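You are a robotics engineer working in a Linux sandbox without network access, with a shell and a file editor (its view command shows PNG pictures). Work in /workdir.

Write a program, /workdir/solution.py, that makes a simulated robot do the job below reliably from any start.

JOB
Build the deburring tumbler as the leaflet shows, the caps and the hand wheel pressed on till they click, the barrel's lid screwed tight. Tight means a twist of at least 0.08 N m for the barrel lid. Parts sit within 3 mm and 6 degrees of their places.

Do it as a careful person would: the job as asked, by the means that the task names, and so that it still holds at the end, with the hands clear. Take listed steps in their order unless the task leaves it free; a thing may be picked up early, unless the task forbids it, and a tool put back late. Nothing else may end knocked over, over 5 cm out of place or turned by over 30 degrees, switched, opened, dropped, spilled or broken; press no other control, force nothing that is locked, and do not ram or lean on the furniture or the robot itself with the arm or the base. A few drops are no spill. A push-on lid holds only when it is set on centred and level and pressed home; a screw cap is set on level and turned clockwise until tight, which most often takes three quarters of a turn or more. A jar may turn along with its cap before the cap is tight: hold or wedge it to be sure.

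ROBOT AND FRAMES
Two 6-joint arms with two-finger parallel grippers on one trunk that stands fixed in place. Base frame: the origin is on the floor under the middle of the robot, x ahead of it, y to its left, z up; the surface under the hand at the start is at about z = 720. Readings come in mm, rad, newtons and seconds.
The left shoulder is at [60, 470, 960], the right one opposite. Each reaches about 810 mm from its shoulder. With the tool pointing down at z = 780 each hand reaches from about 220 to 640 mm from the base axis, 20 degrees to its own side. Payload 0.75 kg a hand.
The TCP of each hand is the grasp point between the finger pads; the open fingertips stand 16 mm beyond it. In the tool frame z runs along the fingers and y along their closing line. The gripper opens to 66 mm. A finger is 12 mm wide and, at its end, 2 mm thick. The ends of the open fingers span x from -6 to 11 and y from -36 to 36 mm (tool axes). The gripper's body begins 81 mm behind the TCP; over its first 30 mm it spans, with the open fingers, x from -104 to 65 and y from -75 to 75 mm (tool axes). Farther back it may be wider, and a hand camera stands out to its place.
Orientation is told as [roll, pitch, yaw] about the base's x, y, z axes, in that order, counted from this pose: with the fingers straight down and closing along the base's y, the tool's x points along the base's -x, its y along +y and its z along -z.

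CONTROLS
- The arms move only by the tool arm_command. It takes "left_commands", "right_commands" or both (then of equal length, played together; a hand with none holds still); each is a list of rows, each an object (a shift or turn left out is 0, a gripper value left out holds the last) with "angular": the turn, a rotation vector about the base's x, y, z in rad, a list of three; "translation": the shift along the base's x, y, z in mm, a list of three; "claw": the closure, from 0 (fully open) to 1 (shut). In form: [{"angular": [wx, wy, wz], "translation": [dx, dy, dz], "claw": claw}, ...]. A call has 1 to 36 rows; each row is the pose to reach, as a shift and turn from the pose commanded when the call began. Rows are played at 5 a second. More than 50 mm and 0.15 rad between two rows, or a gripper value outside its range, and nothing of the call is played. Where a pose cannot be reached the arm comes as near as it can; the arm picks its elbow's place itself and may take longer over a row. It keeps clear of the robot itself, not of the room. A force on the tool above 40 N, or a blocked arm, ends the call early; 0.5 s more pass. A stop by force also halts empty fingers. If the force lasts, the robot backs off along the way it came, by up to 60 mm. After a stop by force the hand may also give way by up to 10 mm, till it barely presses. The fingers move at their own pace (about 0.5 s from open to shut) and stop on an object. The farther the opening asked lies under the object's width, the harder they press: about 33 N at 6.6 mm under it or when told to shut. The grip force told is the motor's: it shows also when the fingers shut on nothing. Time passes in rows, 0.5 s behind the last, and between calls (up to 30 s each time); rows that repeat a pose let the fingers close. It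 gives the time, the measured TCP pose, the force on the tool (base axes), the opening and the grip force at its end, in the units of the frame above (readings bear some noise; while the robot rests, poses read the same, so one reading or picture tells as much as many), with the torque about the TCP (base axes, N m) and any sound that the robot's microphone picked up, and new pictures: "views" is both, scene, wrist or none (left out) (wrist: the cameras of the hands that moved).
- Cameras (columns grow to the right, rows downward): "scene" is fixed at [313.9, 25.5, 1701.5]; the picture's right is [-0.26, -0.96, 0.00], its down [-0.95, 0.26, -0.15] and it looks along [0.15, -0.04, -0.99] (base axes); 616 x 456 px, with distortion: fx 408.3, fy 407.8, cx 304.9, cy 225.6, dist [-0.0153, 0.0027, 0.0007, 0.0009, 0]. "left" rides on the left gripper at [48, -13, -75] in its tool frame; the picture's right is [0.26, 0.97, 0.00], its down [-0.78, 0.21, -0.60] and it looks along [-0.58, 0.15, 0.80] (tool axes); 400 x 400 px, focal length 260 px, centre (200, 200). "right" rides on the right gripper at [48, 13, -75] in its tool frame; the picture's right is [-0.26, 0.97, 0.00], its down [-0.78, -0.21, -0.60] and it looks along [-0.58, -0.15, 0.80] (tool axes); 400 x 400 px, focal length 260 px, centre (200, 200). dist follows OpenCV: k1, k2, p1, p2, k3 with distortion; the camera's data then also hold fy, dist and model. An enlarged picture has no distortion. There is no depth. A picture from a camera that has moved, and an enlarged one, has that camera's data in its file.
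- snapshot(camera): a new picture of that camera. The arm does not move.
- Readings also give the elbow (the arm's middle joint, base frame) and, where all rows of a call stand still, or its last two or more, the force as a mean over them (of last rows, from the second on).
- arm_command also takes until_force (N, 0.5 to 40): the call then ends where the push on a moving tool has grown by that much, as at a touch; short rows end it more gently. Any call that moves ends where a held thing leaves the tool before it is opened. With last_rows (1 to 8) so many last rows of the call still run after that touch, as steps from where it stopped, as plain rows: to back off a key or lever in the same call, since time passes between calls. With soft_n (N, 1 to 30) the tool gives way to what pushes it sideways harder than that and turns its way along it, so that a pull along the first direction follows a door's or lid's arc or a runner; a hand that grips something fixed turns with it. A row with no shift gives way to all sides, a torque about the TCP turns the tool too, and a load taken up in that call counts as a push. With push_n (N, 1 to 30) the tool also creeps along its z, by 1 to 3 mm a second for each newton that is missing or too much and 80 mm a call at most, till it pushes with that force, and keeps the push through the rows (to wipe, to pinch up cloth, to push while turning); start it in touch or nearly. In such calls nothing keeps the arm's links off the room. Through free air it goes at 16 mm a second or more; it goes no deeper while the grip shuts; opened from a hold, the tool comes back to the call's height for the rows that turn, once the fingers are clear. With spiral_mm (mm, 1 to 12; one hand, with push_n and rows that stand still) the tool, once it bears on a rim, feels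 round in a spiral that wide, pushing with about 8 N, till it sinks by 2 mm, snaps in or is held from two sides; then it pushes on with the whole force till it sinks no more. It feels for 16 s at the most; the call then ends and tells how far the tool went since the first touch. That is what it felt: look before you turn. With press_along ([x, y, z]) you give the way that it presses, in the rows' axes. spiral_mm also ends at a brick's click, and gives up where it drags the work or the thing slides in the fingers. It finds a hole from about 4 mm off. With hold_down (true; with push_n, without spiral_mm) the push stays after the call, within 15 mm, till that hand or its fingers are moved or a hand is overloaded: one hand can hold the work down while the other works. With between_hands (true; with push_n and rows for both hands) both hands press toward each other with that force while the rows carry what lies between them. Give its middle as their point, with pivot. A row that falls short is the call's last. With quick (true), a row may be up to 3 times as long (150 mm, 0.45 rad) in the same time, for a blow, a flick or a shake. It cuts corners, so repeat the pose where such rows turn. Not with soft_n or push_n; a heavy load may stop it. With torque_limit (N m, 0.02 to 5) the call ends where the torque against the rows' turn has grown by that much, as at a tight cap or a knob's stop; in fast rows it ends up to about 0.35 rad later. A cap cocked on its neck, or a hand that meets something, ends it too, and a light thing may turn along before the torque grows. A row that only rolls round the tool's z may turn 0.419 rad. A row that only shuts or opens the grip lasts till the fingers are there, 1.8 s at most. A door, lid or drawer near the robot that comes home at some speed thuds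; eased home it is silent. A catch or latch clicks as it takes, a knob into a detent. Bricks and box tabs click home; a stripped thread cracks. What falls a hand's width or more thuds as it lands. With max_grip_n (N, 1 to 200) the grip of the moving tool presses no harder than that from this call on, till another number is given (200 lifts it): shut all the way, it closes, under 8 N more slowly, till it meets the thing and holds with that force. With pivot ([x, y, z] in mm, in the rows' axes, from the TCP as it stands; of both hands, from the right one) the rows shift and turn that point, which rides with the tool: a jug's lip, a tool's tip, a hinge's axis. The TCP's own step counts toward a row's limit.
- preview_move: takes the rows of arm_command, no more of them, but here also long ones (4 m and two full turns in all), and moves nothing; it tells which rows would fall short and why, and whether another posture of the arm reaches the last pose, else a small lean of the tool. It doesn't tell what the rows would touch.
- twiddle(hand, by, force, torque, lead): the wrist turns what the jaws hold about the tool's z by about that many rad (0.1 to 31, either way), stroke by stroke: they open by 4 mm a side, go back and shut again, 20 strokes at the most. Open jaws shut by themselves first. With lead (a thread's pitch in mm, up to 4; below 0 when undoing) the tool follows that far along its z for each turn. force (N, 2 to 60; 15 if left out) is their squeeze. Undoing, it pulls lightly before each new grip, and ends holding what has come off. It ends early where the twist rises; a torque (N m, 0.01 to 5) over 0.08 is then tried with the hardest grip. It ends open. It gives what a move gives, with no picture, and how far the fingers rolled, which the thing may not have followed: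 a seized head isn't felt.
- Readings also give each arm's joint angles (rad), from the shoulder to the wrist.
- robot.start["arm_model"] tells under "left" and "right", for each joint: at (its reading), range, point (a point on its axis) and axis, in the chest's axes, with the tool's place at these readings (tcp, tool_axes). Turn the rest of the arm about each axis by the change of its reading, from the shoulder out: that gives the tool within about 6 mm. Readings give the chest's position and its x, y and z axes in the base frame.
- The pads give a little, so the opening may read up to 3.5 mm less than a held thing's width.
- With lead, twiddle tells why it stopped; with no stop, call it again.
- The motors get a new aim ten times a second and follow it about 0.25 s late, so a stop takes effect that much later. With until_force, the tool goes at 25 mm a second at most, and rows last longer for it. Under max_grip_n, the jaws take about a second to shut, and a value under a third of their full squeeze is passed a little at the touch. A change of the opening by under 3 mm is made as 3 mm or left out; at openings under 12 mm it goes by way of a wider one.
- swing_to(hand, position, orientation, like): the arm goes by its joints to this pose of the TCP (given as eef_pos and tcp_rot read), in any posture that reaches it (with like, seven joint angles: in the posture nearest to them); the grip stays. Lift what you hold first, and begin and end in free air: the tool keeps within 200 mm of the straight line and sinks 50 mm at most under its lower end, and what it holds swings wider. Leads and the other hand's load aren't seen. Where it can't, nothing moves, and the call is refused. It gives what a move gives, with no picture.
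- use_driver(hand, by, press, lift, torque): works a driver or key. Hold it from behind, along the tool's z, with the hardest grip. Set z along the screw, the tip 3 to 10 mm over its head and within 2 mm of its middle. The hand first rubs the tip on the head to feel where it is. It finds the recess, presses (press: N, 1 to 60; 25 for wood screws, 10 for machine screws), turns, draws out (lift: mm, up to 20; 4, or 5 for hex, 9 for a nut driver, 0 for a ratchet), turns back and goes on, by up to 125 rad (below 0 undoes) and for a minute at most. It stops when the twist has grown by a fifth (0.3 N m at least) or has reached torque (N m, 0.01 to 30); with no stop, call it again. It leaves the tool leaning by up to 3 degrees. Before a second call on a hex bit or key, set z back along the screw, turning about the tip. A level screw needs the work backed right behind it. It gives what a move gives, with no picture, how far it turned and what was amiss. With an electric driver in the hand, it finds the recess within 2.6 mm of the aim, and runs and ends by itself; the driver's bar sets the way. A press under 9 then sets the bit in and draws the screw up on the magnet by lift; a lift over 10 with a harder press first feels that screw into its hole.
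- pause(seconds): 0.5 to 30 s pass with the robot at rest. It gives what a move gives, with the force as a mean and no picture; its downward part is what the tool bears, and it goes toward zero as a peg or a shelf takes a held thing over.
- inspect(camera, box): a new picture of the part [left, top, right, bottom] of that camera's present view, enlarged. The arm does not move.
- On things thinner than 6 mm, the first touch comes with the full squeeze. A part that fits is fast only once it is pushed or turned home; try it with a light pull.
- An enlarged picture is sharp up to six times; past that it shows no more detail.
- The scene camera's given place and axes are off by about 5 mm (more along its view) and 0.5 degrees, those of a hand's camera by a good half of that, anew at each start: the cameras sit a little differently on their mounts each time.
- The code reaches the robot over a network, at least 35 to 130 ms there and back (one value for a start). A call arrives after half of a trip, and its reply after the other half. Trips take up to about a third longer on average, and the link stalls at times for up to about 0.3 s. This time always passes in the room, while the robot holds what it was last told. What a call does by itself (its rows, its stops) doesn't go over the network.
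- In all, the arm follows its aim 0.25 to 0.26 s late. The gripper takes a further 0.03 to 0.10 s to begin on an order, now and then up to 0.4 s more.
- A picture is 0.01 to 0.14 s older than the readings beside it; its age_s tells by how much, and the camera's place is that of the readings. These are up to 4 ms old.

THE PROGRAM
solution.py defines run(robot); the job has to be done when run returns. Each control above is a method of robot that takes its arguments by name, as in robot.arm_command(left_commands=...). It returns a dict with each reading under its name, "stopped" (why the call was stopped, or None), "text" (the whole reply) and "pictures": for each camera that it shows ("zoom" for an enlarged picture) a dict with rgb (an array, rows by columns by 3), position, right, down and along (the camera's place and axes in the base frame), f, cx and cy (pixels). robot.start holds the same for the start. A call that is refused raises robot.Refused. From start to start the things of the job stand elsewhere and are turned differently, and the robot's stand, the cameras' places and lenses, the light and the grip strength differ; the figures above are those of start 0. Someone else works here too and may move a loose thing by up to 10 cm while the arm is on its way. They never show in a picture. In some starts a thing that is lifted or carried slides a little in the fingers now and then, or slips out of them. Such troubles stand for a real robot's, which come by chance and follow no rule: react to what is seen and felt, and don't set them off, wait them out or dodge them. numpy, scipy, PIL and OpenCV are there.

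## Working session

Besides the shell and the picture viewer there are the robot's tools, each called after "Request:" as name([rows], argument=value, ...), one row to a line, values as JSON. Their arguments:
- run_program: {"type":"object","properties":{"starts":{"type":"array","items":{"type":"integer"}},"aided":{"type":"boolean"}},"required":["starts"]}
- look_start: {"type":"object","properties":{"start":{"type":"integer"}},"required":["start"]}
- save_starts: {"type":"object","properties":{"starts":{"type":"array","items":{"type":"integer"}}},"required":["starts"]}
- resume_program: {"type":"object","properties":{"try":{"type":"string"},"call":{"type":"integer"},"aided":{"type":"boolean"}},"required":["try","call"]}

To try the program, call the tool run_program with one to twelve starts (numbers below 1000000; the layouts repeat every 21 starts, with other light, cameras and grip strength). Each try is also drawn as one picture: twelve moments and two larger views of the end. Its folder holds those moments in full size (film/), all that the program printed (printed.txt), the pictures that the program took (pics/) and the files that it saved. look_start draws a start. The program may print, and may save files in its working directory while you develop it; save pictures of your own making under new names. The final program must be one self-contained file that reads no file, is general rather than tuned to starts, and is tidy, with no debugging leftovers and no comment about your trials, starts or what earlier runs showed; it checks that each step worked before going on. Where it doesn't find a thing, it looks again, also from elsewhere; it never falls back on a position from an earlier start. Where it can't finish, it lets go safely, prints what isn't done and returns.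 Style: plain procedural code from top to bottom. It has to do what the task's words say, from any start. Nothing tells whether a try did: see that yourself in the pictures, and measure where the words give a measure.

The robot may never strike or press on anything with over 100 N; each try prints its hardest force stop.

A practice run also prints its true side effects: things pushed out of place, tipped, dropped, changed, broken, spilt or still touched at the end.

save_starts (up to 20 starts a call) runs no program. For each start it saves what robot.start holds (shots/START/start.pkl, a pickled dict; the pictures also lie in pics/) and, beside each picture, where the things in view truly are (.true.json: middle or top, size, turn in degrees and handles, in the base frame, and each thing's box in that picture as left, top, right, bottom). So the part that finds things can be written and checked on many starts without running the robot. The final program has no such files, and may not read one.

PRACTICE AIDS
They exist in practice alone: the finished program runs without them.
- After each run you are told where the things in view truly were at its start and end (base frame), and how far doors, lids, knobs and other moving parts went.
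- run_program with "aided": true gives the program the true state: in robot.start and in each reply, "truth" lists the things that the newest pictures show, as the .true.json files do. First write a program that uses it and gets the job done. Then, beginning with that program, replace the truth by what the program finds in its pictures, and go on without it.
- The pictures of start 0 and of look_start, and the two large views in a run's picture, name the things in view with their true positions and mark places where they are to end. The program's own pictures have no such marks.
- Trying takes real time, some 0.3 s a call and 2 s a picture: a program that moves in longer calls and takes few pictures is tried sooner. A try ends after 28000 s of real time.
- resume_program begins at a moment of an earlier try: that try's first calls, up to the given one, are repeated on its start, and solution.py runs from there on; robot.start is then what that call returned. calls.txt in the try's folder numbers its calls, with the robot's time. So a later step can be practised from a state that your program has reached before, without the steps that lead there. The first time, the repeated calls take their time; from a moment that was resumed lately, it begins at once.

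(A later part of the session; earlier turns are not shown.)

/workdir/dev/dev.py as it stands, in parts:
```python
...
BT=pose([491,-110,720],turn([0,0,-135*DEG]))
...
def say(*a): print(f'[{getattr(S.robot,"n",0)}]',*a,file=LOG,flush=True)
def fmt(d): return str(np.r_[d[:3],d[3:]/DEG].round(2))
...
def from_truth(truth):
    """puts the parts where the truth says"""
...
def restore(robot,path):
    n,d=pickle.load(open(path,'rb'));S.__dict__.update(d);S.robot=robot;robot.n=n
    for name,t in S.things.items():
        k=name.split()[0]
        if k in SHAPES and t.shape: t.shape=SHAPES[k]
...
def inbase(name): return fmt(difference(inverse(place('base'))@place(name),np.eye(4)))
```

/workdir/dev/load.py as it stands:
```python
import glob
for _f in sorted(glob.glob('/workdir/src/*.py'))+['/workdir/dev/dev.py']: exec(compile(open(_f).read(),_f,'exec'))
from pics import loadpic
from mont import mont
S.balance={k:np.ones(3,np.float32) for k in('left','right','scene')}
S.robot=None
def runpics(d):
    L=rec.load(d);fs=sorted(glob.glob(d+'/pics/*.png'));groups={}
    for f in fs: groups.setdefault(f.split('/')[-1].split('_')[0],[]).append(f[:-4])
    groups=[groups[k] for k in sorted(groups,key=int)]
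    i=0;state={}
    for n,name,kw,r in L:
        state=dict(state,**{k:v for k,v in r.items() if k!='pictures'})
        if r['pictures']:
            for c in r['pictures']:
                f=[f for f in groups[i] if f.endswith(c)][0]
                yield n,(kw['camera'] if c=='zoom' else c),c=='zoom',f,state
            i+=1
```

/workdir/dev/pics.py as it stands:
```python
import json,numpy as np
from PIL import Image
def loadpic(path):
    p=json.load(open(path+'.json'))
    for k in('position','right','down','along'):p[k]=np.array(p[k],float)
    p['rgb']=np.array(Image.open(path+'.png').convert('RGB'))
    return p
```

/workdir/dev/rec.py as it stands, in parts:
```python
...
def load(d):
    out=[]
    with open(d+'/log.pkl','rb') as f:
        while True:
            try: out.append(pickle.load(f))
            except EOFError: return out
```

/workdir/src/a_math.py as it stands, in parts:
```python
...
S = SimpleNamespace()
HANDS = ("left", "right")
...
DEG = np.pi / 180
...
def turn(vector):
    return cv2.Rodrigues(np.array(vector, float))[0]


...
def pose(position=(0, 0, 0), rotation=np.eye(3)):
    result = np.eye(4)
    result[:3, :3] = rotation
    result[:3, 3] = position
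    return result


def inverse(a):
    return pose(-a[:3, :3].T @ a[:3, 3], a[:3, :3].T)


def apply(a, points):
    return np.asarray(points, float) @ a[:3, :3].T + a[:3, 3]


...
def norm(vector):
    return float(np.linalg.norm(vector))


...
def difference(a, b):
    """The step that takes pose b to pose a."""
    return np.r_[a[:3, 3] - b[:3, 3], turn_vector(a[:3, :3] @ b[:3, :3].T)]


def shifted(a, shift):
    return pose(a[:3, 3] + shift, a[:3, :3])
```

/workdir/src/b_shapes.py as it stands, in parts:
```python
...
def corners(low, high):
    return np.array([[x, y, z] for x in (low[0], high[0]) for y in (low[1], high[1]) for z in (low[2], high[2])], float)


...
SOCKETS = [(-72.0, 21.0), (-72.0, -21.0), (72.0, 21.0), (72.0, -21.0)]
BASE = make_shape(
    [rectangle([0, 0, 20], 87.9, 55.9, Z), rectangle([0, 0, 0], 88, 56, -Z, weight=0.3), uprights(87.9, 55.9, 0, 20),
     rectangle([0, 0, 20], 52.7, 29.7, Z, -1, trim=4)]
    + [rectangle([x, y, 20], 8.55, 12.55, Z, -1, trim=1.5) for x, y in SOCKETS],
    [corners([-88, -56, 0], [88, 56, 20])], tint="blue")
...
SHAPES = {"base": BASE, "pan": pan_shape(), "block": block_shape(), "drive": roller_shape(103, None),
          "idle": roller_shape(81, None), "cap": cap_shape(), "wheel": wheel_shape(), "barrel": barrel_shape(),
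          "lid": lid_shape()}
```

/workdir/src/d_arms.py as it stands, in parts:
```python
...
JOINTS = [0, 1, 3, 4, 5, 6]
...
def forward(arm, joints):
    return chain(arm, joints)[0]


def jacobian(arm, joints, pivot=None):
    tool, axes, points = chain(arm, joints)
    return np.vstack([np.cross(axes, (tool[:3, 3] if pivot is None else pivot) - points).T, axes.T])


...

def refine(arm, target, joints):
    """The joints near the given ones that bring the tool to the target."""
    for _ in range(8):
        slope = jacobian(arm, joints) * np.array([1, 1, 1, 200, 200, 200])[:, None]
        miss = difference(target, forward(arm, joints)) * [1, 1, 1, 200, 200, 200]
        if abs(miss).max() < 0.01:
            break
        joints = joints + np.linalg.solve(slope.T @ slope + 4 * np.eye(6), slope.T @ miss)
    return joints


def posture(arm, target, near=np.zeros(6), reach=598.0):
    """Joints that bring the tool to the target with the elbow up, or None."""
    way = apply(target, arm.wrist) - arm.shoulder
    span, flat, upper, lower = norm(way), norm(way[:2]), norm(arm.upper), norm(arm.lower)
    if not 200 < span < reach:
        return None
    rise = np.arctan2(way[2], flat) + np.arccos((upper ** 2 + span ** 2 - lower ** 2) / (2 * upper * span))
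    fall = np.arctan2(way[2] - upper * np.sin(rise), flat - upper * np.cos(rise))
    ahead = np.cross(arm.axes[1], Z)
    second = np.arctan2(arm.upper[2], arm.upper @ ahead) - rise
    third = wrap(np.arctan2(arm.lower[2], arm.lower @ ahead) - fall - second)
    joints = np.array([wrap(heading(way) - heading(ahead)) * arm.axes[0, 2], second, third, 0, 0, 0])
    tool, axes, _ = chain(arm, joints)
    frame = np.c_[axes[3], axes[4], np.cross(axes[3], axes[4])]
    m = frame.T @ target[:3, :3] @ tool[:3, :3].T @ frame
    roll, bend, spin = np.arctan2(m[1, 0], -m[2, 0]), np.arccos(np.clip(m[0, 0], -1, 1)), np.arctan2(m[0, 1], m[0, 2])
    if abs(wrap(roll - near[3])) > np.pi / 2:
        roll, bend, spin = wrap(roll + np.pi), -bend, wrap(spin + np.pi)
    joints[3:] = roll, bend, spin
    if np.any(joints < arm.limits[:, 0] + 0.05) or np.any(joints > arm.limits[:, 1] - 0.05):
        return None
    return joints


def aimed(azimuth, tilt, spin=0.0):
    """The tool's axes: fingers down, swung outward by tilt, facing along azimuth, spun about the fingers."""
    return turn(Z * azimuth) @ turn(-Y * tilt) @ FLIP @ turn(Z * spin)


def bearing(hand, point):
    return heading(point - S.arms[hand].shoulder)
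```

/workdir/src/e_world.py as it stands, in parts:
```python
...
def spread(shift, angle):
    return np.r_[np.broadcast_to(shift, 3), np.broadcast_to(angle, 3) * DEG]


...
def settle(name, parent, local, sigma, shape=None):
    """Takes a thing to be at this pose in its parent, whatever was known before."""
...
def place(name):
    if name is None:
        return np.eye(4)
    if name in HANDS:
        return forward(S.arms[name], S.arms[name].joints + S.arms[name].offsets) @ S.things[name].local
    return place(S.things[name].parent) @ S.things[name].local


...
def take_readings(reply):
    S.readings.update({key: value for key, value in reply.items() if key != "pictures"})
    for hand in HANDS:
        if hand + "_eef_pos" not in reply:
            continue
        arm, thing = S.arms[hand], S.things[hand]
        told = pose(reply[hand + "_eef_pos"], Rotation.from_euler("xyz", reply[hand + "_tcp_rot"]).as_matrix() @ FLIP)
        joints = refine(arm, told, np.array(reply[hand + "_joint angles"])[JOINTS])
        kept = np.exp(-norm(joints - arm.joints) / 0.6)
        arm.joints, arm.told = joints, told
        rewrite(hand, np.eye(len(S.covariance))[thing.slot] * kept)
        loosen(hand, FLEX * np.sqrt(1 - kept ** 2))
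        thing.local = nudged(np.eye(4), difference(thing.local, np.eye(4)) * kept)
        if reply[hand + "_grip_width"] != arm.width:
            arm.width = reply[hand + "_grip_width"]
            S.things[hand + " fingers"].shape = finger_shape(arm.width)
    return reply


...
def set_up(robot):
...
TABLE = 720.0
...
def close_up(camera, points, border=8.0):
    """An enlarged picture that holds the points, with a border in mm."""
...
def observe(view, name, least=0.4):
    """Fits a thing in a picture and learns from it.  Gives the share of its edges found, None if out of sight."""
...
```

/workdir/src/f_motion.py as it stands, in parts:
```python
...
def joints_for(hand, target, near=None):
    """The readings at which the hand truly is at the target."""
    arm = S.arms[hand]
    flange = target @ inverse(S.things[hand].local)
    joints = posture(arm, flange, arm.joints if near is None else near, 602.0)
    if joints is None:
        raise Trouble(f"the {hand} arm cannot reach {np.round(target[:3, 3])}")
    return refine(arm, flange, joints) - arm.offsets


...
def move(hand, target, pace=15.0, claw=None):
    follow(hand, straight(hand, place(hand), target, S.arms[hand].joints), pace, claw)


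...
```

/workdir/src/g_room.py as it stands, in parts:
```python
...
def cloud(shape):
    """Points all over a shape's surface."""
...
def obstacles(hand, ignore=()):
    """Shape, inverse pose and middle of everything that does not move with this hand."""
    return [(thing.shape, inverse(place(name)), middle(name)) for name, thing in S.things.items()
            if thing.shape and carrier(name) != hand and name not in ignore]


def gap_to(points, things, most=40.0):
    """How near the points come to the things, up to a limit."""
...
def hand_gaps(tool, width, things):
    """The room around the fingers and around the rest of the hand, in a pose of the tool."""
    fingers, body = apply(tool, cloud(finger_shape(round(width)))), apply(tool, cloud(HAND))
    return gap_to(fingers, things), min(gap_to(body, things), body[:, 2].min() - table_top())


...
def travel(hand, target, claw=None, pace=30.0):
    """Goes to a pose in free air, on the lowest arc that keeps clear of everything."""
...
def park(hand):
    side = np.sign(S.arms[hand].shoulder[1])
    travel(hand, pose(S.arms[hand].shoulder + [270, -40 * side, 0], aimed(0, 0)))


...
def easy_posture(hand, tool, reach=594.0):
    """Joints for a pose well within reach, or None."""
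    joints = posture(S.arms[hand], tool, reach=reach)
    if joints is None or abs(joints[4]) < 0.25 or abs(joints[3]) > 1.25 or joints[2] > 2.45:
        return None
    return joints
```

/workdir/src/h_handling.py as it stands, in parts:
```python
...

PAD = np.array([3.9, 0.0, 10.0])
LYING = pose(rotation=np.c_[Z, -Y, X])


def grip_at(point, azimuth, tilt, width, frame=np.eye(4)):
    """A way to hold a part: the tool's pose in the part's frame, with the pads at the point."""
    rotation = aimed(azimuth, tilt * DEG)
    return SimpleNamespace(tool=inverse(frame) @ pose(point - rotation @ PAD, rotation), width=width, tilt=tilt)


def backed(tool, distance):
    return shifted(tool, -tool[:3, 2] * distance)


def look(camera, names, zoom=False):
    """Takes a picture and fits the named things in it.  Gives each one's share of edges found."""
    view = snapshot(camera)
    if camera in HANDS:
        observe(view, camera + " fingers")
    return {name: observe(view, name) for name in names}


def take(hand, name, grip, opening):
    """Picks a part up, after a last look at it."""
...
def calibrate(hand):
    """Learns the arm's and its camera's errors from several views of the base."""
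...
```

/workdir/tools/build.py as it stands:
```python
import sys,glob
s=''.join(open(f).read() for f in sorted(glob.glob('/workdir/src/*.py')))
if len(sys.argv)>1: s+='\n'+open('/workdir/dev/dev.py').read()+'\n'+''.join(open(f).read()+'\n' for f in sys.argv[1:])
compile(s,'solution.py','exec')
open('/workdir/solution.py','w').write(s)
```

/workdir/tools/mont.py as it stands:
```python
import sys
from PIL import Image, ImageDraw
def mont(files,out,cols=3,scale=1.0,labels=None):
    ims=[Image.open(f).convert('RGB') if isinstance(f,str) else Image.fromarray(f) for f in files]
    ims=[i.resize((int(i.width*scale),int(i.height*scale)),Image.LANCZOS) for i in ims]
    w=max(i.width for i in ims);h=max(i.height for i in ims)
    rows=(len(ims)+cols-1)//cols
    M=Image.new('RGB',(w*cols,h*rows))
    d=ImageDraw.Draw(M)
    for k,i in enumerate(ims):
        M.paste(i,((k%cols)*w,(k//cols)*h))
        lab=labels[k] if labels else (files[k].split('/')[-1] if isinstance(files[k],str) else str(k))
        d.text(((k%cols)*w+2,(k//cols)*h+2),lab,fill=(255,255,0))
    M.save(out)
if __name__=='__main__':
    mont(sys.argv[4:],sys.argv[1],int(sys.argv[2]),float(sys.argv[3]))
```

```bash
cd /workdir && git init -q . 2>/dev/null; printf 'runs/\nshots/\nv/\nstart0/\n*.pkl\n__pycache__\n' > .gitignore; git add -A >/dev/null 2>&1; git -c user.name=x -c user.email=x@x commit -qm "framework" 2>&1 | tail -1
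python3 - <<'E'
s=open('src/h_handling.py').read()
a=s.index('def grip_at');b=s.index('def backed')
s=s[:a]+s[b:]
s=s.replace('''PAD = np.array([3.9, 0.0, 10.0])
LYING = pose(rotation=np.c_[Z, -Y, X])


''','')
a=s.index('def backed');b=s.index('def look')
s=s[:a]+s[b:]
open('src/i_handling.py','w').write(s)
E
rm src/h_handling.py
cat > src/h_planning.py <<'E'

# ---------------------------------------------------------------- choosing a grip

PAD = np.array([3.9, 0.0, 10.0])
LYING = pose(rotation=np.c_[Z, -Y, X])


def kind(name):
    return name.split()[0]


def grip_at(point, azimuth, tilt, width, frame=np.eye(4), cost=0.0):
    """A way to hold a part: the tool's pose in the part's frame, with the pads at the point."""
    rotation = aimed(azimuth * DEG, tilt * DEG)
    return SimpleNamespace(tool=inverse(frame) @ pose(point - rotation @ PAD, rotation), width=width,
                           opening=min(66, width + 14), tilt=tilt, cost=cost)


def grips(height, azimuth, tilts, width, frame=np.eye(4), cost=0.0):
    """Grips at several tilts, the first being the best."""
    return [grip_at(Z * height, azimuth, tilt, width, frame, cost + abs(tilt - tilts[0]) / 60) for tilt in tilts]


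TURNS = {"pan": 2, "block": 2, "cap": 2, "drive": 1, "idle": 1, "wheel": 24, "barrel": 24, "lid": 24}
FITTING_GRIPS = {
    "pan": grips(17, 180, (10, 0, 20), 57),
    "block": grips(34, 180, (20, 25, 30), 24),
    "drive": grips(0, 180, (15, 5, 25, 35), 18, LYING) + grips(0, 0, (0, 10, -10), 18, LYING, 1),
    "idle": grips(0, 180, (15, 5, 25, 35), 18, LYING) + grips(0, 0, (0, 10, -10), 18, LYING, 1),
    "cap": grips(9.5, 180, (20, 15, 10, 25), 30),
    "wheel": grips(13, 180, (-25, -20, -30, -15, -35), 40),
    "barrel": grips(70, 180, (80, 75), 56),
    "lid": grips(9, 180, (45, 50, 40), 33)}
MOVING_GRIPS = {
    "pan": grips(17, 180, (10, 0, 20, 30, 40), 57),
    "block": grips(36, 180, (20, 10, 0, 30, 40, 50, 60), 24) + grips(27, 90, (20, 10, 0, 30, 40, 50, 55), 16),
    "cap": grips(9.5, 180, (10, 0, 20, 30, 40), 30) + grips(9.5, 90, (10, 0, 20, 30, 40), 22),
    "wheel": grips(13, 180, (10, 0, 20, 30, 40), 40),
    "barrel": grips(70, 180, (40, 30, 20, 50, 60, 70, 80), 56) + grips(91, 180, (40, 50, 60, 70, 80), 26, cost=1),
    "lid": grips(9, 180, (10, 0, 20, 30, 40), 33)}


def symmetries(name):
    count = TURNS[kind(name)]
    return [pose(rotation=turn(Z * 2 * np.pi * i / count)) for i in range(count)]


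def backed(tool, distance):
    return shifted(tool, -tool[:3, 2] * distance)


def strain(hand, tool):
    """How awkward it is for the arm to come to a pose and to lift from it; infinite if it cannot."""
    arm = S.arms[hand]
    postures = []
    for at in (tool, shifted(tool, Z * 40), backed(tool, 40)):
        postures.append(easy_posture(hand, at))
        if postures[-1] is None:
            return np.inf
    span = norm(apply(tool, arm.wrist) - arm.shoulder)
    return 0.5 * abs(postures[0][3]) + 0.25 * abs(postures[0][5]) + max(0, span - 560) / 30


def crowding(hand, name, tool, grip):
    """How near the hand comes to other things at a grip and on the way in; infinite if too near."""
    things = obstacles(hand, [name] + [other + part for other in HANDS for part in ("", " fingers")])
    fingers, body = np.min([hand_gaps(backed(tool, back), grip.opening, things) for back in (0, 20, 40)], axis=0)
    return np.inf if fingers < 2.5 or body < 5 else 4 / fingers + 10 / body


def easiest(hand, name, frame, grip):
    """The effort of a grip on a part in the given pose, and which of the part's like sides to take."""
    options = [(strain(hand, frame @ change @ grip.tool), change) for change in symmetries(name)]
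    best = np.inf, None
    for effort, change in sorted(options, key=lambda option: option[0]):
        if effort < best[0]:
            effort += crowding(hand, name, frame @ change @ grip.tool, grip)
            best = min(best, (effort, change), key=lambda option: option[0])
    return best


def choose(hands, name, start, goal, choices):
    """The best way to take a part from one pose to another with one grip, or None."""
    best = None
    for hand in hands:
        for grip in choices:
            effort, taken = easiest(hand, name, start, grip)
            effort += grip.cost
            if effort < (best.effort if best else np.inf):
                more, put = easiest(hand, name, goal, grip)
                if effort + more < (best.effort if best else np.inf):
                    best = SimpleNamespace(effort=effort + more, hand=hand, grip=grip, taken=taken, goal=goal @ put)
    return best


def free_spots(name):
    """Poses on the table between the base and the robot with room around them, the best first."""
    things = obstacles("", [name] + [hand + part for hand in HANDS for part in ("", " fingers")])
    spots = []
    for x in range(-90, 211, 30):
        for y in (-120, -140) if x < 120 else (-120, -80, -40, 0):
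            frame = place("base") @ pose([x, y, 0])
            room = gap_to(apply(frame, cloud(S.things[name].shape)), things)
            if room > 12:
                spots.append((-room + abs(x) / 30, frame))
    return [frame for _, frame in sorted(spots, key=lambda spot: spot[0])]


def choose_detour(hand, name, goal):
    """The best way to put a part where the hand can take it on to its goal, or None."""
    best, found = None, 0
    for spot in free_spots(name):
        for yaw in (0, 25, -25, 50, -50) if TURNS[kind(name)] == 2 else (0,):
            stage = spot @ pose(rotation=turn(Z * yaw * DEG))
            onward = choose([hand], name, stage, goal, FITTING_GRIPS[kind(name)])
            plan = onward and choose(HANDS, name, place(name), stage, MOVING_GRIPS[kind(name)])
            if plan:
                plan.effort += onward.effort
                found += 1
                best = plan if best is None or plan.effort < best.effort else best
        if found >= 8:
            break
    return best
E
cat > tools/feas.py <<'E'
exec(open('/workdir/dev/load.py').read())
import time
TR=pickle.load(open('/workdir/truth0.pkl','rb'))
def world(i):
    r=SimpleNamespace(start=pickle.load(open(f'/workdir/shots/{i}/start.pkl','rb')));set_up(r);from_truth(TR[i])
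    if 'base' not in S.things: settle('base','table',shifted(BT,-TABLE*Z),spread([.5,.5,.03],[.03,.03,.5]),BASE)
def d(p): return 'None' if p is None else f"{p.hand[0]} w{p.grip.width} t{p.grip.tilt} e{p.effort:.1f} "
def do(name,goal,hand='right'):
    t=time.time();b=inverse(place('base'));s=f"{name}{apply(b,place(name)[:3,3])[:2].round()} "
    p=choose([hand],name,place(name),goal,FITTING_GRIPS[kind(name)])
    if p is None and kind(name) in MOVING_GRIPS:
        p=choose_detour(hand,name,goal);s+='via '+d(p)
        if p: s+=str(apply(b,p.goal[:3,3])[:2].round());p=choose([hand],name,p.goal,goal,FITTING_GRIPS[kind(name)])
    s+=d(p);settle(name,'base',b@goal,spread(1,1))
    return s+f'{time.time()-t:.1f}s'
if __name__=='__main__':
  for i in map(int,sys.argv[1:]):
    world(i);B=place('base');print('start',i)
    print('  ',do('pan',B@pose([0,0,10])))
    bl=sorted([n for n in S.things if kind(n)=='block'],key=lambda n:norm(place(n)[:3,3]-S.arms['left'].shoulder))
    for n,(x,y) in zip(bl,SOCKETS): print('  ',do(n,B@pose([x,y,8])))
    print('  ',do('drive',B@pose([0,-21,47])@LYING),do('idle',B@pose([0,21,47])@LYING))
    for k,(x,y) in enumerate(SOCKETS): print('  ',do(f'cap {k+1}',B@pose([x,y,47])))
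    print('  ',do('wheel',B@pose([90,-21,47])@LYING))
    print('  ',do('barrel',B@pose([43,0,77.5],turn(-Y*np.pi/2))))
E
python3 tools/feas.py 0 1 2 3
```

```text
bash: line 125: git: command not found
start 0
   pan[  47. -112.] via NoneNone0.2s
   block 2[-189. -144.] via l w16 t10 e2.6 [  30. -140.]r w24 t25 e1.3 0.5s
   block 4[ -61. -109.] via NoneNone1.2s
   block 3[-231.  -50.] via l w16 t30 e2.8 [   0. -120.]r w24 t20 e1.2 0.2s
   block 1[-283.  -11.] via NoneNone1.0s
   drive[-54. 114.] r w18 t25 e1.9 0.0s idle[-58. 164.] r w18 t25 e3.0 0.0s
   cap 1[250. -67.] r w30 t20 e2.6 0.0s
   cap 2[ 141. -129.] via NoneNone2.2s
   cap 3[199. -47.] r w30 t10 e2.2 0.0s
   cap 4[132. -31.] via NoneNone3.7s
   wheel[201.  21.] r w40 t-35 e1.9 0.4s
   barrel[-193.   40.] via NoneNone1.0s
start 1
   pan[  -8. -113.] via NoneNone0.3s
   block 1[-122. -119.] via l w16 t20 e2.7 [   0. -120.]r w24 t25 e1.2 0.7s
   block 2[-206. -110.] via NoneNone1.7s
   block 4[-141.  -74.] via l w16 t30 e2.7 [   0. -120.]r w24 t20 e1.2 0.4s
   block 3[-274.  -68.] via NoneNone1.2s
   drive[-76.  92.] r w18 t25 e2.3 0.0s idle[-76. 142.] r w18 t25 e3.1 0.0s
   cap 1[255. -33.] r w30 t25 e2.4 0.0s
   cap 2[ 103. -133.] via NoneNone2.8s
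   cap 3[ 197. -159.] r w30 t10 e1.7 0.0s
   cap 4[181. -45.] via NoneNone3.8s
   wheel[156.  13.] r w40 t-35 e2.3 0.6s
   barrel[-177.   17.] via NoneNone1.1s
start 2
   pan[ -71. -133.] via NoneNone0.2s
   block 1[-245. -157.] via l w16 t10 e2.4 [ -30. -140.]r w24 t25 e1.2 0.7s
   block 2[-168. -139.] via NoneNone1.3s
   block 4[-162.  -69.] via l w16 t30 e3.2 [ -30. -120.]r w24 t20 e1.1 0.3s
   block 3[-217.  -60.] via NoneNone1.1s
   drive[-103.   96.] None0.0s idle[-102.  147.] None0.0s
   cap 1[ 224. -118.] via r w30 t10 e2.7 [ -30. -140.]r w30 t25 e1.7 0.7s
   cap 2[ 168. -147.] via NoneNone2.2s
   cap 3[  62. -134.] r w30 t10 e1.9 0.0s
   cap 4[ 128. -135.] via NoneNone3.6s
   wheel[201.   1.] r w40 t-35 e2.0 0.4s
   barrel[-148.   22.] via NoneNone1.0s
start 3
   pan[ -29. -115.] via NoneNone0.3s
   block 1[-262. -159.] via l w16 t20 e2.3 [   0. -120.]r w24 t25 e1.2 0.6s
   block 4[-153. -119.] via NoneNone1.9s
   block 3[-115. -110.] via l w16 t20 e2.1 [   0. -120.]r w24 t20 e1.2 0.4s
   block 2[-214. -117.] via NoneNone1.5s
   drive[-21. 120.] r w18 t15 e1.5 0.1s idle[-23. 169.] r w18 t15 e3.7 0.0s
   cap 1[ 243. -111.] r w30 t25 e2.4 0.0s
   cap 2[  62. -161.] via NoneNone2.7s
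   cap 3[ 122. -161.] r w30 t15 e2.2 0.0s
   cap 4[ 110. -110.] via NoneNone4.1s
   wheel[173.  25.] r w40 t-35 e2.4 0.5s
   barrel[-159.   91.] via NoneNone1.1s
```

```bash
cd /workdir && python3 - <<'E'
s=open('src/h_planning.py').read()
s=s.replace('''def crowding(hand, name, tool, grip):''','''def crowding(hand, name, tool, opening):''')
s=s.replace("hand_gaps(backed(tool, back), grip.opening, things)","hand_gaps(backed(tool, back), opening, things)")
s=s.replace("return np.inf if fingers < 2.5 or body < 5 else 4 / fingers + 10 / body","return np.inf if fingers < 1 or body < 5 else 4 / fingers + 10 / body")
s=s.replace("def easiest(hand, name, frame, grip):","def easiest(hand, name, frame, grip, opening):")
s=s.replace("frame @ change @ grip.tool, grip)","frame @ change @ grip.tool, opening)")
s=s.replace("easiest(hand, name, start, grip)","easiest(hand, name, start, grip, grip.opening)")
s=s.replace("easiest(hand, name, goal, grip)","easiest(hand, name, goal, grip, grip.width + 5)")
s=s.replace('grips(17, 180','grips(18.5, 180').replace("(15, 5, 25, 35)","(15, 5, 25, 35, 40, 45)")
s=s.replace('"barrel": grips(70, 180, (80, 75), 56)','"barrel": grips(62, 180, (65, 60, 70, 75), 56)')
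open('src/h_planning.py','w').write(s)
s=open('tools/feas.py').read()
s=s.replace("B@pose([43,0,77.5],turn(-Y*np.pi/2))","B@pose([210,-60,28],turn(-Y*np.pi/2))")
open('tools/feas.py','w').write(s)
E
python3 tools/feas.py $(seq 0 19) > v/feas.txt; grep -c . v/feas.txt; grep -n -E "None|start" v/feas.txt | tr '\n' ';' | cut -c1-3000; echo; grep barrel v/feas.txt; grep drive v/feas.txt; grep -E "block" v/feas.txt | awk '{print}' | sort -t e -k3 | tail -15
```

```text
260
1:start 0;6:   block 1[-283.  -11.] via NoneNone1.4s;13:   barrel[-193.   40.] via NoneNone7.1s;14:start 1;27:start 2;33:   drive[-103.   96.] None0.0s idle[-102.  147.] None0.0s;40:start 3;53:start 4;59:   drive[-94. 112.] None0.0s idle[-98. 161.] None0.0s;66:start 5;78:   barrel[-206.   30.] via NoneNone6.4s;79:start 6;92:start 7;105:start 8;111:   drive[-80.  96.] r w18 t25 e2.5 0.0s idle[-81. 146.] None0.0s;118:start 9;123:   block 4[-151.   42.] via NoneNone1.8s;131:start 10;136:   block 2[-160.  -16.] via NoneNone1.7s;144:start 11;157:start 12;162:   block 4[-130.   27.] via NoneNone1.4s;169:   barrel[-187.   98.] via NoneNone6.8s;170:start 13;176:   drive[-85. 112.] None0.0s idle[-100.  159.] None0.0s;182:   barrel[-218.   31.] via NoneNone7.0s;183:start 14;188:   block 1[-268.  -12.] via NoneNone0.9s;196:start 15;200:   block 1[-276.  -40.] via NoneNone1.6s;201:   block 4[-169.   12.] via NoneNone1.6s;202:   drive[-79. 111.] r w18 t25 e2.8 0.0s idle[-92. 158.] None0.0s;208:   barrel[-235.   28.] via NoneNone7.1s;209:start 16;222:start 17;235:start 18;248:start 19;

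   barrel[-193.   40.] via NoneNone7.1s
   barrel[-177.   17.] via l w56 t80 e3.5 [  60. -140.]r w56 t70 e1.7 2.8s
   barrel[-148.   22.] via r w56 t40 e3.4 [ -90. -140.]r w56 t70 e1.7 3.9s
   barrel[-159.   91.] r w56 t70 e3.5 0.1s
   barrel[-183.   19.] via l w56 t70 e3.8 [  60. -140.]r w56 t70 e1.7 2.9s
   barrel[-206.   30.] via NoneNone6.4s
   barrel[-158.   65.] r w56 t70 e4.5 0.1s
   barrel[-146.   96.] r w56 t70 e3.3 0.1s
   barrel[-163.   11.] via l w56 t70 e3.4 [  60. -140.]r w56 t70 e1.7 3.4s
   barrel[-217.    5.] via l w56 t70 e3.1 [  60. -140.]r w56 t70 e1.7 2.5s
   barrel[-243.    4.] via l w56 t70 e3.3 [  60. -140.]r w56 t70 e1.7 2.5s
   barrel[-145.   69.] r w56 t65 e6.1 0.1s
   barrel[-187.   98.] via NoneNone6.8s
   barrel[-218.   31.] via NoneNone7.0s
   barrel[-140.   45.] via r w56 t40 e3.3 [ -90. -140.]r w56 t70 e1.7 3.6s
   barrel[-235.   28.] via NoneNone7.1s
   barrel[-156.    4.] via l w56 t70 e3.6 [  60. -140.]r w56 t70 e1.7 4.6s
   barrel[-188.   17.] via l w56 t70 e3.7 [  60. -140.]r w56 t70 e1.7 2.4s
   barrel[-213.    6.] via l w56 t70 e3.2 [  60. -140.]r w56 t70 e1.7 2.7s
   barrel[-106.  119.] r w56 t65 e2.4 0.1s
   drive[-54. 114.] r w18 t25 e1.9 0.0s idle[-58. 164.] r w18 t25 e3.0 0.0s
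   drive[-76.  92.] r w18 t25 e2.3 0.0s idle[-76. 142.] r w18 t25 e3.1 0.0s
   drive[-103.   96.] None0.0s idle[-102.  147.] None0.0s
   drive[-21. 120.] r w18 t15 e1.5 0.0s idle[-23. 169.] r w18 t15 e3.7 0.0s
   drive[-94. 112.] None0.0s idle[-98. 161.] None0.0s
   drive[-39. 107.] r w18 t25 e1.9 0.0s idle[-41. 157.] r w18 t25 e2.6 0.0s
   drive[ -2. 114.] r w18 t15 e1.7 0.0s idle[ -6. 163.] r w18 t15 e2.4 0.0s
   drive[  4. 114.] r w18 t15 e1.7 0.0s idle[ -8. 162.] r w18 t15 e3.1 0.0s
   drive[-80.  96.] r w18 t25 e2.5 0.0s idle[-81. 146.] None0.0s
   drive[-72.  98.] r w18 t25 e2.2 0.0s idle[-69. 148.] r w18 t25 e2.6 0.0s
   drive[-77. 114.] r w18 t25 e2.5 0.0s idle[-69. 164.] r w18 t25 e2.7 0.0s
   drive[ -2. 116.] r w18 t15 e1.7 0.0s idle[-10. 165.] r w18 t15 e3.4 0.0s
   drive[  0. 101.] r w18 t15 e1.5 0.0s idle[  3. 151.] r w18 t15 e1.7 0.0s
   drive[-85. 112.] None0.0s idle[-100.  159.] None0.0s
   drive[ 26. 102.] r w18 t5 e1.7 0.0s idle[ 21. 152.] r w18 t5 e1.9 0.0s
   drive[-79. 111.] r w18 t25 e2.8 0.0s idle[-92. 158.] None0.0s
   drive[24. 97.] r w18 t5 e1.7 0.0s idle[ 28. 147.] r w18 t15 e1.6 0.0s
   drive[-57. 105.] r w18 t25 e1.9 0.0s idle[-52. 155.] r w18 t25 e2.1 0.0s
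   drive[ 36. 114.] r w18 t5 e1.6 0.0s idle[ 47. 163.] r w18 t15 e1.7 0.0s
   drive[ 35. 111.] r w18 t5 e1.7 0.0s idle[ 33. 161.] r w18 t5 e1.9 0.0s
   block 4[-151.   42.] via NoneNone1.8s
   block 1[-234. -122.] via l w16 t20 e2.8 [   0. -120.]r w24 t25 e1.9 0.3s
   block 1[-254. -107.] via l w16 t20 e2.8 [   0. -120.]r w24 t25 e1.9 0.3s
   block 3[-211.  -86.] via l w16 t20 e3.4 [   0. -120.]r w24 t20 e1.9 0.3s
   block 1[-234. -134.] via l w16 t20 e2.8 [   0. -120.]r w24 t25 e1.9 0.4s
   block 2[-202. -120.] via l w16 t20 e2.9 [   0. -120.]r w24 t20 e1.9 0.4s
   block 3[-245. -129.] via l w16 t20 e2.9 [   0. -120.]r w24 t25 e1.9 0.4s
   block 1[-214. -105.] via l w16 t20 e3.2 [   0. -120.]r w24 t25 e1.9 0.5s
   block 2[-206. -110.] via l w16 t20 e3.0 [   0. -120.]r w24 t25 e1.9 0.5s
   block 1[-264. -151.] via l w16 t20 e3.0 [   0. -120.]r w24 t25 e1.9 0.6s
   block 3[-183. -134.] via l w16 t20 e2.9 [   0. -120.]r w24 t25 e1.9 0.6s
   block 4[-141. -118.] via l w16 t20 e3.0 [   0. -120.]r w24 t25 e1.9 0.6s
   block 1[-115. -133.] via l w16 t20 e3.1 [   0. -120.]r w24 t25 e1.9 0.7s
   block 4[-136.   -6.] via r w24 t40 e6.1 [ -30. -120.]r w24 t20 e2.0 0.3s
   block 4[-153. -119.] via l w24 t20 e4.2 [   0. -140.]r w24 t20 e2.0 0.5s
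```

```bash
cd /workdir && cat > tools/feas2.py <<'E'
exec(open('/workdir/tools/feas.py').read().split("if __name__")[0])
def diag(name,gs,clear=()):
    for n in clear: settle(n,'base',pose([0,0,-300]),spread(1,1))
    print(name,inbase(name),[round(norm((place(name)[:3,3]-S.arms[h].shoulder)[:2])) for h in HANDS])
    for h in HANDS:
        for g in gs:
            rows=[]
            for c in symmetries(name):
                T=place(name)@c@g.tool;sp=norm(apply(T,S.arms[h].wrist)-S.arms[h].shoulder)
                if sp<612:
                    th=obstacles(h,[name]+[o+p for o in HANDS for p in('',' fingers')])
                    rows.append((round(sp),np.min([hand_gaps(backed(T,b),g.opening,th) for b in (0,20,40)],axis=0).round(),round(strain(h,T),1)))
            if rows: print('  ',h,g.width,g.tilt,[(a,b.tolist(),c) for a,b,c in sorted(rows,key=lambda r:r[0])[:3]])
BL=[f'block {k}' for k in(1,2,3,4)]
if __name__=='__main__':
  for i in (0,5,12,13,15):
    world(i);print(i);diag('barrel',MOVING_GRIPS['barrel'],BL)
  for i,n in((0,1),(9,4),(10,2),(12,4),(14,1),(15,1),(15,4)):
    world(i);print(i);diag(f'block {n}',MOVING_GRIPS['block'],[b for b in BL if b!=f'block {n}'])
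  for i in (2,13):
    world(i);print(i);diag('drive',FITTING_GRIPS['drive']);diag('idle',FITTING_GRIPS['idle'],['drive'])
  a=S.arms['right'];print(norm(a.upper),norm(a.lower))
E
python3 tools/feas2.py
```

```text
0
barrel [-193.04   40.31    0.      0.      0.    172.  ] [760, 758]
   left 56 50 [(603, [40.0, 40.0], inf), (609, [40.0, 40.0], inf), (610, [40.0, 40.0], inf)]
   left 56 60 [(584, [40.0, 40.0], inf), (591, [40.0, 40.0], inf), (592, [40.0, 40.0], inf)]
   left 56 70 [(572, [40.0, 39.0], inf), (581, [40.0, 39.0], inf), (582, [40.0, 39.0], inf)]
   left 56 80 [(569, [40.0, 23.0], inf), (578, [40.0, 23.0], inf), (579, [38.0, 23.0], inf)]
   left 26 50 [(602, [40.0, 40.0], inf), (609, [40.0, 40.0], inf), (609, [40.0, 40.0], inf)]
   left 26 60 [(582, [40.0, 40.0], inf), (589, [40.0, 40.0], inf), (590, [40.0, 40.0], inf)]
   left 26 70 [(569, [40.0, 40.0], inf), (578, [40.0, 40.0], inf), (578, [40.0, 40.0], inf)]
   left 26 80 [(565, [40.0, 40.0], inf), (574, [40.0, 40.0], inf), (575, [40.0, 40.0], inf)]
   right 56 50 [(601, [40.0, 40.0], inf), (606, [40.0, 40.0], inf), (608, [40.0, 40.0], inf)]
   right 56 60 [(581, [40.0, 37.0], inf), (588, [40.0, 35.0], inf), (591, [40.0, 37.0], inf)]
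   right 56 70 [(570, [40.0, 19.0], inf), (578, [35.0, 17.0], inf), (580, [40.0, 19.0], inf)]
   right 56 80 [(567, [30.0, 5.0], inf), (575, [28.0, 5.0], inf), (578, [34.0, 6.0], inf)]
   right 26 50 [(600, [40.0, 40.0], inf), (606, [40.0, 40.0], inf), (608, [40.0, 40.0], inf)]
   right 26 60 [(580, [40.0, 40.0], inf), (586, [40.0, 40.0], inf), (589, [40.0, 40.0], inf)]
   right 26 70 [(567, [40.0, 40.0], inf), (574, [40.0, 38.0], inf), (577, [40.0, 40.0], inf)]
   right 26 80 [(563, [40.0, 24.0], inf), (571, [40.0, 22.0], inf), (573, [40.0, 24.0], inf)]
5
barrel [-206.48   29.7     0.     -0.     -0.   -148.  ] [751, 770]
   left 56 50 [(595, [40.0, 40.0], inf), (597, [40.0, 40.0], inf), (607, [40.0, 40.0], inf)]
   left 56 60 [(576, [40.0, 40.0], inf), (578, [40.0, 40.0], inf), (590, [40.0, 40.0], inf)]
   left 56 70 [(565, [40.0, 39.0], inf), (567, [40.0, 39.0], inf), (580, [40.0, 39.0], inf)]
   left 56 80 [(562, [40.0, 23.0], inf), (564, [40.0, 23.0], inf), (578, [40.0, 23.0], inf)]
   left 26 50 [(594, [40.0, 40.0], inf), (596, [40.0, 40.0], inf), (606, [40.0, 40.0], inf)]
   left 26 60 [(574, [40.0, 40.0], inf), (576, [40.0, 40.0], inf), (588, [40.0, 40.0], inf)]
   left 26 70 [(562, [40.0, 40.0], inf), (564, [40.0, 40.0], inf), (577, [40.0, 40.0], inf)]
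   left 26 80 [(558, [40.0, 40.0], inf), (560, [40.0, 40.0], inf), (574, [40.0, 40.0], inf)]
   right 56 60 [(595, [40.0, 37.0], inf), (596, [40.0, 35.0], inf), (610, [40.0, 37.0], inf)]
   right 56 70 [(584, [40.0, 19.0], inf), (585, [40.0, 20.0], inf), (601, [40.0, 22.0], inf)]
   right 56 80 [(581, [36.0, 6.0], inf), (582, [36.0, 7.0], inf), (599, [36.0, 9.0], inf)]
   right 26 60 [(594, [40.0, 40.0], inf), (594, [40.0, 40.0], inf), (609, [40.0, 40.0], inf)]
   right 26 70 [(581, [40.0, 40.0], inf), (582, [40.0, 38.0], inf), (598, [40.0, 40.0], inf)]
   right 26 80 [(577, [40.0, 25.0], inf), (577, [40.0, 25.0], inf), (594, [40.0, 27.0], inf)]
12
barrel [-186.68   97.58    0.     -0.     -0.   -149.  ] [817, 760]
   right 56 50 [(603, [40.0, 40.0], inf), (608, [40.0, 40.0], inf)]
   right 56 60 [(584, [40.0, 33.0], inf), (589, [40.0, 30.0], inf), (595, [40.0, 37.0], inf)]
   right 56 70 [(573, [40.0, 18.0], inf), (578, [40.0, 15.0], inf), (585, [39.0, 19.0], inf)]
   right 56 80 [(570, [31.0, 6.0], inf), (576, [36.0, -0.0], inf), (582, [32.0, 6.0], inf)]
   right 26 50 [(603, [40.0, 40.0], inf), (607, [40.0, 40.0], inf), (612, [40.0, 40.0], inf)]
   right 26 60 [(582, [40.0, 40.0], inf), (587, [40.0, 40.0], inf), (593, [40.0, 40.0], inf)]
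   right 26 70 [(570, [40.0, 37.0], inf), (575, [40.0, 32.0], inf), (582, [40.0, 40.0], inf)]
   right 26 80 [(565, [40.0, 21.0], inf), (571, [40.0, 17.0], inf), (578, [40.0, 24.0], inf)]
13
barrel [-217.79   31.11    0.      0.      0.    162.  ] [754, 781]
   left 56 50 [(598, [40.0, 40.0], inf), (601, [40.0, 40.0], inf), (607, [40.0, 40.0], inf)]
   left 56 60 [(579, [40.0, 40.0], inf), (583, [40.0, 40.0], inf), (590, [40.0, 40.0], inf)]
   left 56 70 [(567, [40.0, 39.0], inf), (572, [40.0, 39.0], inf), (580, [40.0, 39.0], inf)]
   left 56 80 [(564, [40.0, 23.0], inf), (569, [40.0, 23.0], inf), (578, [40.0, 23.0], inf)]
   left 26 50 [(597, [40.0, 40.0], inf), (600, [40.0, 40.0], inf), (607, [40.0, 40.0], inf)]
   left 26 60 [(577, [40.0, 40.0], inf), (581, [40.0, 40.0], inf), (588, [40.0, 40.0], inf)]
   left 26 70 [(564, [40.0, 40.0], inf), (569, [40.0, 40.0], inf), (577, [40.0, 40.0], inf)]
   left 26 80 [(560, [40.0, 40.0], inf), (565, [40.0, 40.0], inf), (573, [40.0, 40.0], inf)]
   right 56 60 [(605, [40.0, 35.0], inf), (610, [40.0, 37.0], inf)]
   right 56 70 [(594, [35.0, 23.0], inf), (599, [40.0, 26.0], inf), (606, [36.0, 17.0], inf)]
   right 56 80 [(590, [28.0, 9.0], inf), (596, [30.0, 10.0], inf), (603, [24.0, 4.0], inf)]
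   right 26 60 [(603, [40.0, 40.0], inf), (608, [40.0, 40.0], inf)]
   right 26 70 [(591, [40.0, 38.0], inf), (596, [40.0, 40.0], inf), (603, [40.0, 35.0], inf)]
   right 26 80 [(586, [40.0, 27.0], inf), (592, [40.0, 27.0], inf), (599, [40.0, 21.0], inf)]
15
barrel [-235.47   27.58    0.      0.      0.    171.  ] [753, 799]
   left 56 50 [(597, [40.0, 40.0], inf), (600, [40.0, 40.0], inf), (607, [40.0, 40.0], inf)]
   left 56 60 [(578, [40.0, 40.0], inf), (581, [40.0, 40.0], inf), (590, [40.0, 40.0], inf)]
   left 56 70 [(566, [40.0, 39.0], inf), (570, [40.0, 39.0], inf), (580, [40.0, 39.0], inf)]
   left 56 80 [(563, [40.0, 23.0], inf), (568, [40.0, 23.0], inf), (577, [40.0, 23.0], inf)]
   left 26 50 [(596, [40.0, 40.0], inf), (599, [40.0, 40.0], inf), (606, [40.0, 40.0], inf)]
   left 26 60 [(576, [40.0, 40.0], inf), (580, [40.0, 40.0], inf), (588, [40.0, 40.0], inf)]
   left 26 70 [(563, [40.0, 40.0], inf), (567, [40.0, 40.0], inf), (577, [40.0, 40.0], inf)]
   left 26 80 [(559, [40.0, 40.0], inf), (563, [40.0, 35.0], inf), (573, [40.0, 40.0], inf)]
   right 56 70 [(611, [40.0, 27.0], inf)]
   right 56 80 [(607, [34.0, 11.0], inf)]
   right 26 70 [(608, [40.0, 40.0], inf)]
   right 26 80 [(603, [40.0, 29.0], inf), (608, [40.0, 22.0], inf)]
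0
block 1 [-282.84  -11.31    0.      0.      0.     26.  ] [726, 843]
   left 16 40 [(599, [40.0, 22.0], inf)]
   left 16 50 [(577, [40.0, 29.0], inf)]
   left 16 55 [(568, [40.0, 23.0], inf)]
9
block 4 [-151.32   42.43    0.      0.      0.    -22.  ] [759, 717]
   right 24 40 [(592, [18.0, 38.0], inf)]
   right 24 50 [(569, [18.0, 20.0], np.float64(0.9))]
   right 24 60 [(553, [17.0, 3.0], inf)]
10
block 2 [-159.81  -15.56    0.      0.      0.    -23.  ] [702, 720]
   left 16 40 [(590, [17.0, 5.0], inf)]
   left 16 50 [(571, [20.0, 3.0], np.float64(1.2))]
   left 16 55 [(564, [21.0, 4.0], inf)]
   right 24 40 [(600, [30.0, 38.0], inf)]
   right 24 50 [(578, [26.0, 20.0], inf)]
   right 24 60 [(563, [18.0, 3.0], inf)]
12
block 4 [-130.11   26.87    0.      0.      0.      8.  ] [742, 694]
   left 16 50 [(590, [12.0, 15.0], inf)]
   left 16 55 [(581, [12.0, 9.0], inf)]
   right 24 30 [(596, [24.0, 34.0], inf)]
   right 24 40 [(568, [20.0, 36.0], np.float64(0.6))]
   right 24 50 [(546, [17.0, 20.0], inf)]
   right 24 60 [(530, [13.0, 3.0], inf)]
14
block 1 [-267.99  -12.02    0.      0.      0.    -25.  ] [721, 828]
   left 16 50 [(609, [40.0, 31.0], inf)]
   left 16 55 [(604, [40.0, 23.0], inf)]
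15
block 1 [-276.48  -40.31    0.      0.      0.    -24.  ] [696, 836]
   left 24 60 [(609, [14.0, 9.0], inf)]
   left 16 40 [(600, [40.0, 40.0], inf)]
   left 16 50 [(585, [40.0, 31.0], inf)]
   left 16 55 [(579, [40.0, 23.0], inf)]
15
block 4 [-169.     12.02    0.      0.      0.    -34.  ] [729, 731]
   right 24 50 [(601, [27.0, 20.0], inf)]
   right 24 60 [(589, [20.0, 3.0], inf)]
2
drive [-102.92   96.36   20.    126.78   -1.11  126.78] [811, 679]
   right 18 25 [(596, [9.0, 20.0], inf)]
   right 18 35 [(566, [9.0, 26.0], np.float64(0.4))]
   right 18 40 [(553, [9.0, 22.0], np.float64(0.4))]
   right 18 45 [(541, [9.0, 17.0], inf)]
idle [-101.82  147.08   20.    126.78   -1.11  126.78] [862, 690]
   right 18 25 [(609, [9.0, 34.0], inf)]
   right 18 35 [(580, [9.0, 29.0], np.float64(1.0))]
   right 18 40 [(567, [9.0, 26.0], np.float64(0.6))]
   right 18 45 [(556, [9.0, 23.0], np.float64(0.6))]
13
drive [ -84.77  112.04   20.   -118.14  -17.66 -118.14] [827, 664]
   right 18 25 [(594, [9.0, 35.0], inf)]
   right 18 35 [(569, [9.0, 26.0], np.float64(0.8))]
   right 18 40 [(559, [9.0, 22.0], np.float64(0.7))]
   right 18 45 [(549, [9.0, 17.0], np.float64(0.8))]
idle [ -99.7   159.1    20.   -118.14  -17.66 -118.14] [874, 691]
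   right 18 35 [(601, [9.0, 4.0], inf)]
   right 18 40 [(591, [9.0, -0.0], inf)]
   right 18 45 [(582, [9.0, -5.0], inf)]
305.9056063559476 300.0103164854081
```

```bash
cd /workdir && mkdir -p bak && cp -r src bak/src_0300 && python3 - <<'E'
s=open('src/d_arms.py').read()
a=s.index('def refine');b=s.index('def posture')
s=s[:a]+'''def refine(arm, target, joints, roll=None):
    """The joints near the given ones that bring the tool to the target.

    Where the wrist is nearly straight, the forearm stays near the given roll and the tool's axes give way.
    """
    weights = np.array([1, 1, 1, 30, 30, 30])
    keep = np.diag([0, 0, 0, 0 if roll is None else 3.0, 0, 0])
    for _ in range(12):
        slope = jacobian(arm, joints) * weights[:, None]
        miss = difference(target, forward(arm, joints)) * weights
        step = np.linalg.solve(slope.T @ slope + keep + 0.1 * np.eye(6), slope.T @ miss + keep @ ((roll or 0) - joints))
        joints = joints + step * min(1.0, 0.4 / (abs(step).max() + 1e-9))
        if abs(step).max() < 2e-5:
            break
    return joints


'''+s[b:]
open('src/d_arms.py','w').write(s)
s=open('src/f_motion.py').read()
s=s.replace('''    joints = posture(arm, flange, arm.joints if near is None else near, 602.0)
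''','''    near = (arm.joints if near is None else near) + arm.offsets
    joints = posture(arm, flange, near, 602.0)
''').replace("return refine(arm, flange, joints) - arm.offsets","return refine(arm, flange, joints, near[3]) - arm.offsets")
open('src/f_motion.py','w').write(s)
s=open('src/e_world.py').read()
s=s.replace('''joints = refine(arm, told, np.array(reply[hand + "_joint angles"])[JOINTS])''','''joints = np.array(reply[hand + "_joint angles"])[JOINTS]
        joints = refine(arm, told, joints, joints[3])''')
open('src/e_world.py','w').write(s)
E
cat > exp/common.py <<'E'
def begin(robot):
    set_up(robot);from_truth(robot.start['truth'])
    if 'base' not in S.things: settle('base','table',shifted(BT,-TABLE*Z),spread([.5,.5,.03],[.03,.03,.5]),BASE)
    for h in HANDS: park(h)
    v=close_up('scene',apply(place('base'),corners([-280,-170,0],[260,170,0])))
    for n in ['base']+[n for n in S.things if n.split()[0] in SHAPES and n!='base']: observe(v,n)
    calibrate('left');park('left');calibrate('right')
    for h in HANDS: say('offsets',S.arms[h].offsets/DEG,S.things[h+' camera'].local[:3,3])
E
cat > exp/e4.py <<'E'
def run(robot):
    robot=rec.Rec(robot);restore(robot,'/workdir/runs/011_start1/cp_cal.pkl')
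    h='right';a=S.arms[h]
    for az in (0,0.03,0.15):
      p=apply(place('base'),[-100,-60,170]);b=bearing(h,p)+az
      travel(h,pose(p,aimed(b,30*DEG)))
      for t in list(range(35,85,5))+[55,30]:
        T=pose(p,aimed(b,t*DEG));move(h,T);say(t,'aim',a.aim,'q',a.joints,fmt(difference(place(h),T)))
E
python3 tools/build.py exp/e4.py
```

```text
(no output)
```

Request:
resume_program(try="011_start1", call=22, aided=true)

```text
start 1: the program ran to its end; ended at 97 s after 39 calls; force stops 0; side effects: none; picture: runs/012_start1/film.png
truly, at the start (base frame, mm): chip pan middle [417.0, -24.0, 730.0], turned -139.0 degrees; bearing block middle [493.0, 60.0, 743.0], turned -160.0 degrees; bearing block middle [559.0, 113.0, 743.0], turned -155.0 degrees; bearing block middle [637.0, 132.0, 743.0], turned -101.0 degrees; bearing block middle [538.0, 42.0, 743.0], turned -110.0 degrees; drive roller middle [602.0, -129.0, 740.0], turned 135.0 degrees; idle roller middle [645.0, -157.0, 740.0], turned 135.0 degrees; tumbler barrel middle [628.0, 3.0, 769.0], turned 65.0 degrees; bearing cap middle [288.0, -267.0, 726.0], turned -162.0 degrees; bearing cap middle [324.0, -89.0, 726.0], turned -145.0 degrees; bearing cap middle [239.0, -137.0, 726.0], turned -129.0 degrees; bearing cap middle [331.0, -206.0, 726.0], turned -167.0 degrees; hand wheel middle [390.0, -230.0, 729.0], turned 65.0 degrees; barrel lid middle [475.0, -296.0, 727.0], turned 62.0 degrees; leaflet middle [669.0, -332.0, 853.0], turned -137.0 degrees; tumbler base middle [491.0, -110.0, 730.0], turned -135.0 degrees
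truly, at the end (base frame, mm): chip pan middle [417.0, -24.0, 730.0], turned -139.0 degrees; bearing block middle [493.0, 60.0, 743.0], turned -160.0 degrees; bearing block middle [559.0, 113.0, 743.0], turned -155.0 degrees; bearing block middle [637.0, 132.0, 743.0], turned -101.0 degrees; bearing block middle [538.0, 42.0, 743.0], turned -110.0 degrees; drive roller middle [602.0, -129.0, 740.0], turned 135.0 degrees; idle roller middle [645.0, -157.0, 740.0], turned 135.0 degrees; tumbler barrel middle [628.0, 3.0, 769.0], turned 65.0 degrees; bearing cap middle [288.0, -267.0, 726.0], turned -162.0 degrees; bearing cap middle [324.0, -89.0, 726.0], turned -145.0 degrees; bearing cap middle [239.0, -137.0, 726.0], turned -129.0 degrees; bearing cap middle [331.0, -206.0, 726.0], turned -167.0 degrees; hand wheel middle [390.0, -230.0, 729.0], turned 65.0 degrees; barrel lid middle [475.0, -296.0, 727.0], turned 62.0 degrees; tumbler base middle [491.0, -110.0, 730.0], turned -135.0 degrees; roller rest middle [627.0, -139.0, 731.0], turned -135.0 degrees
```

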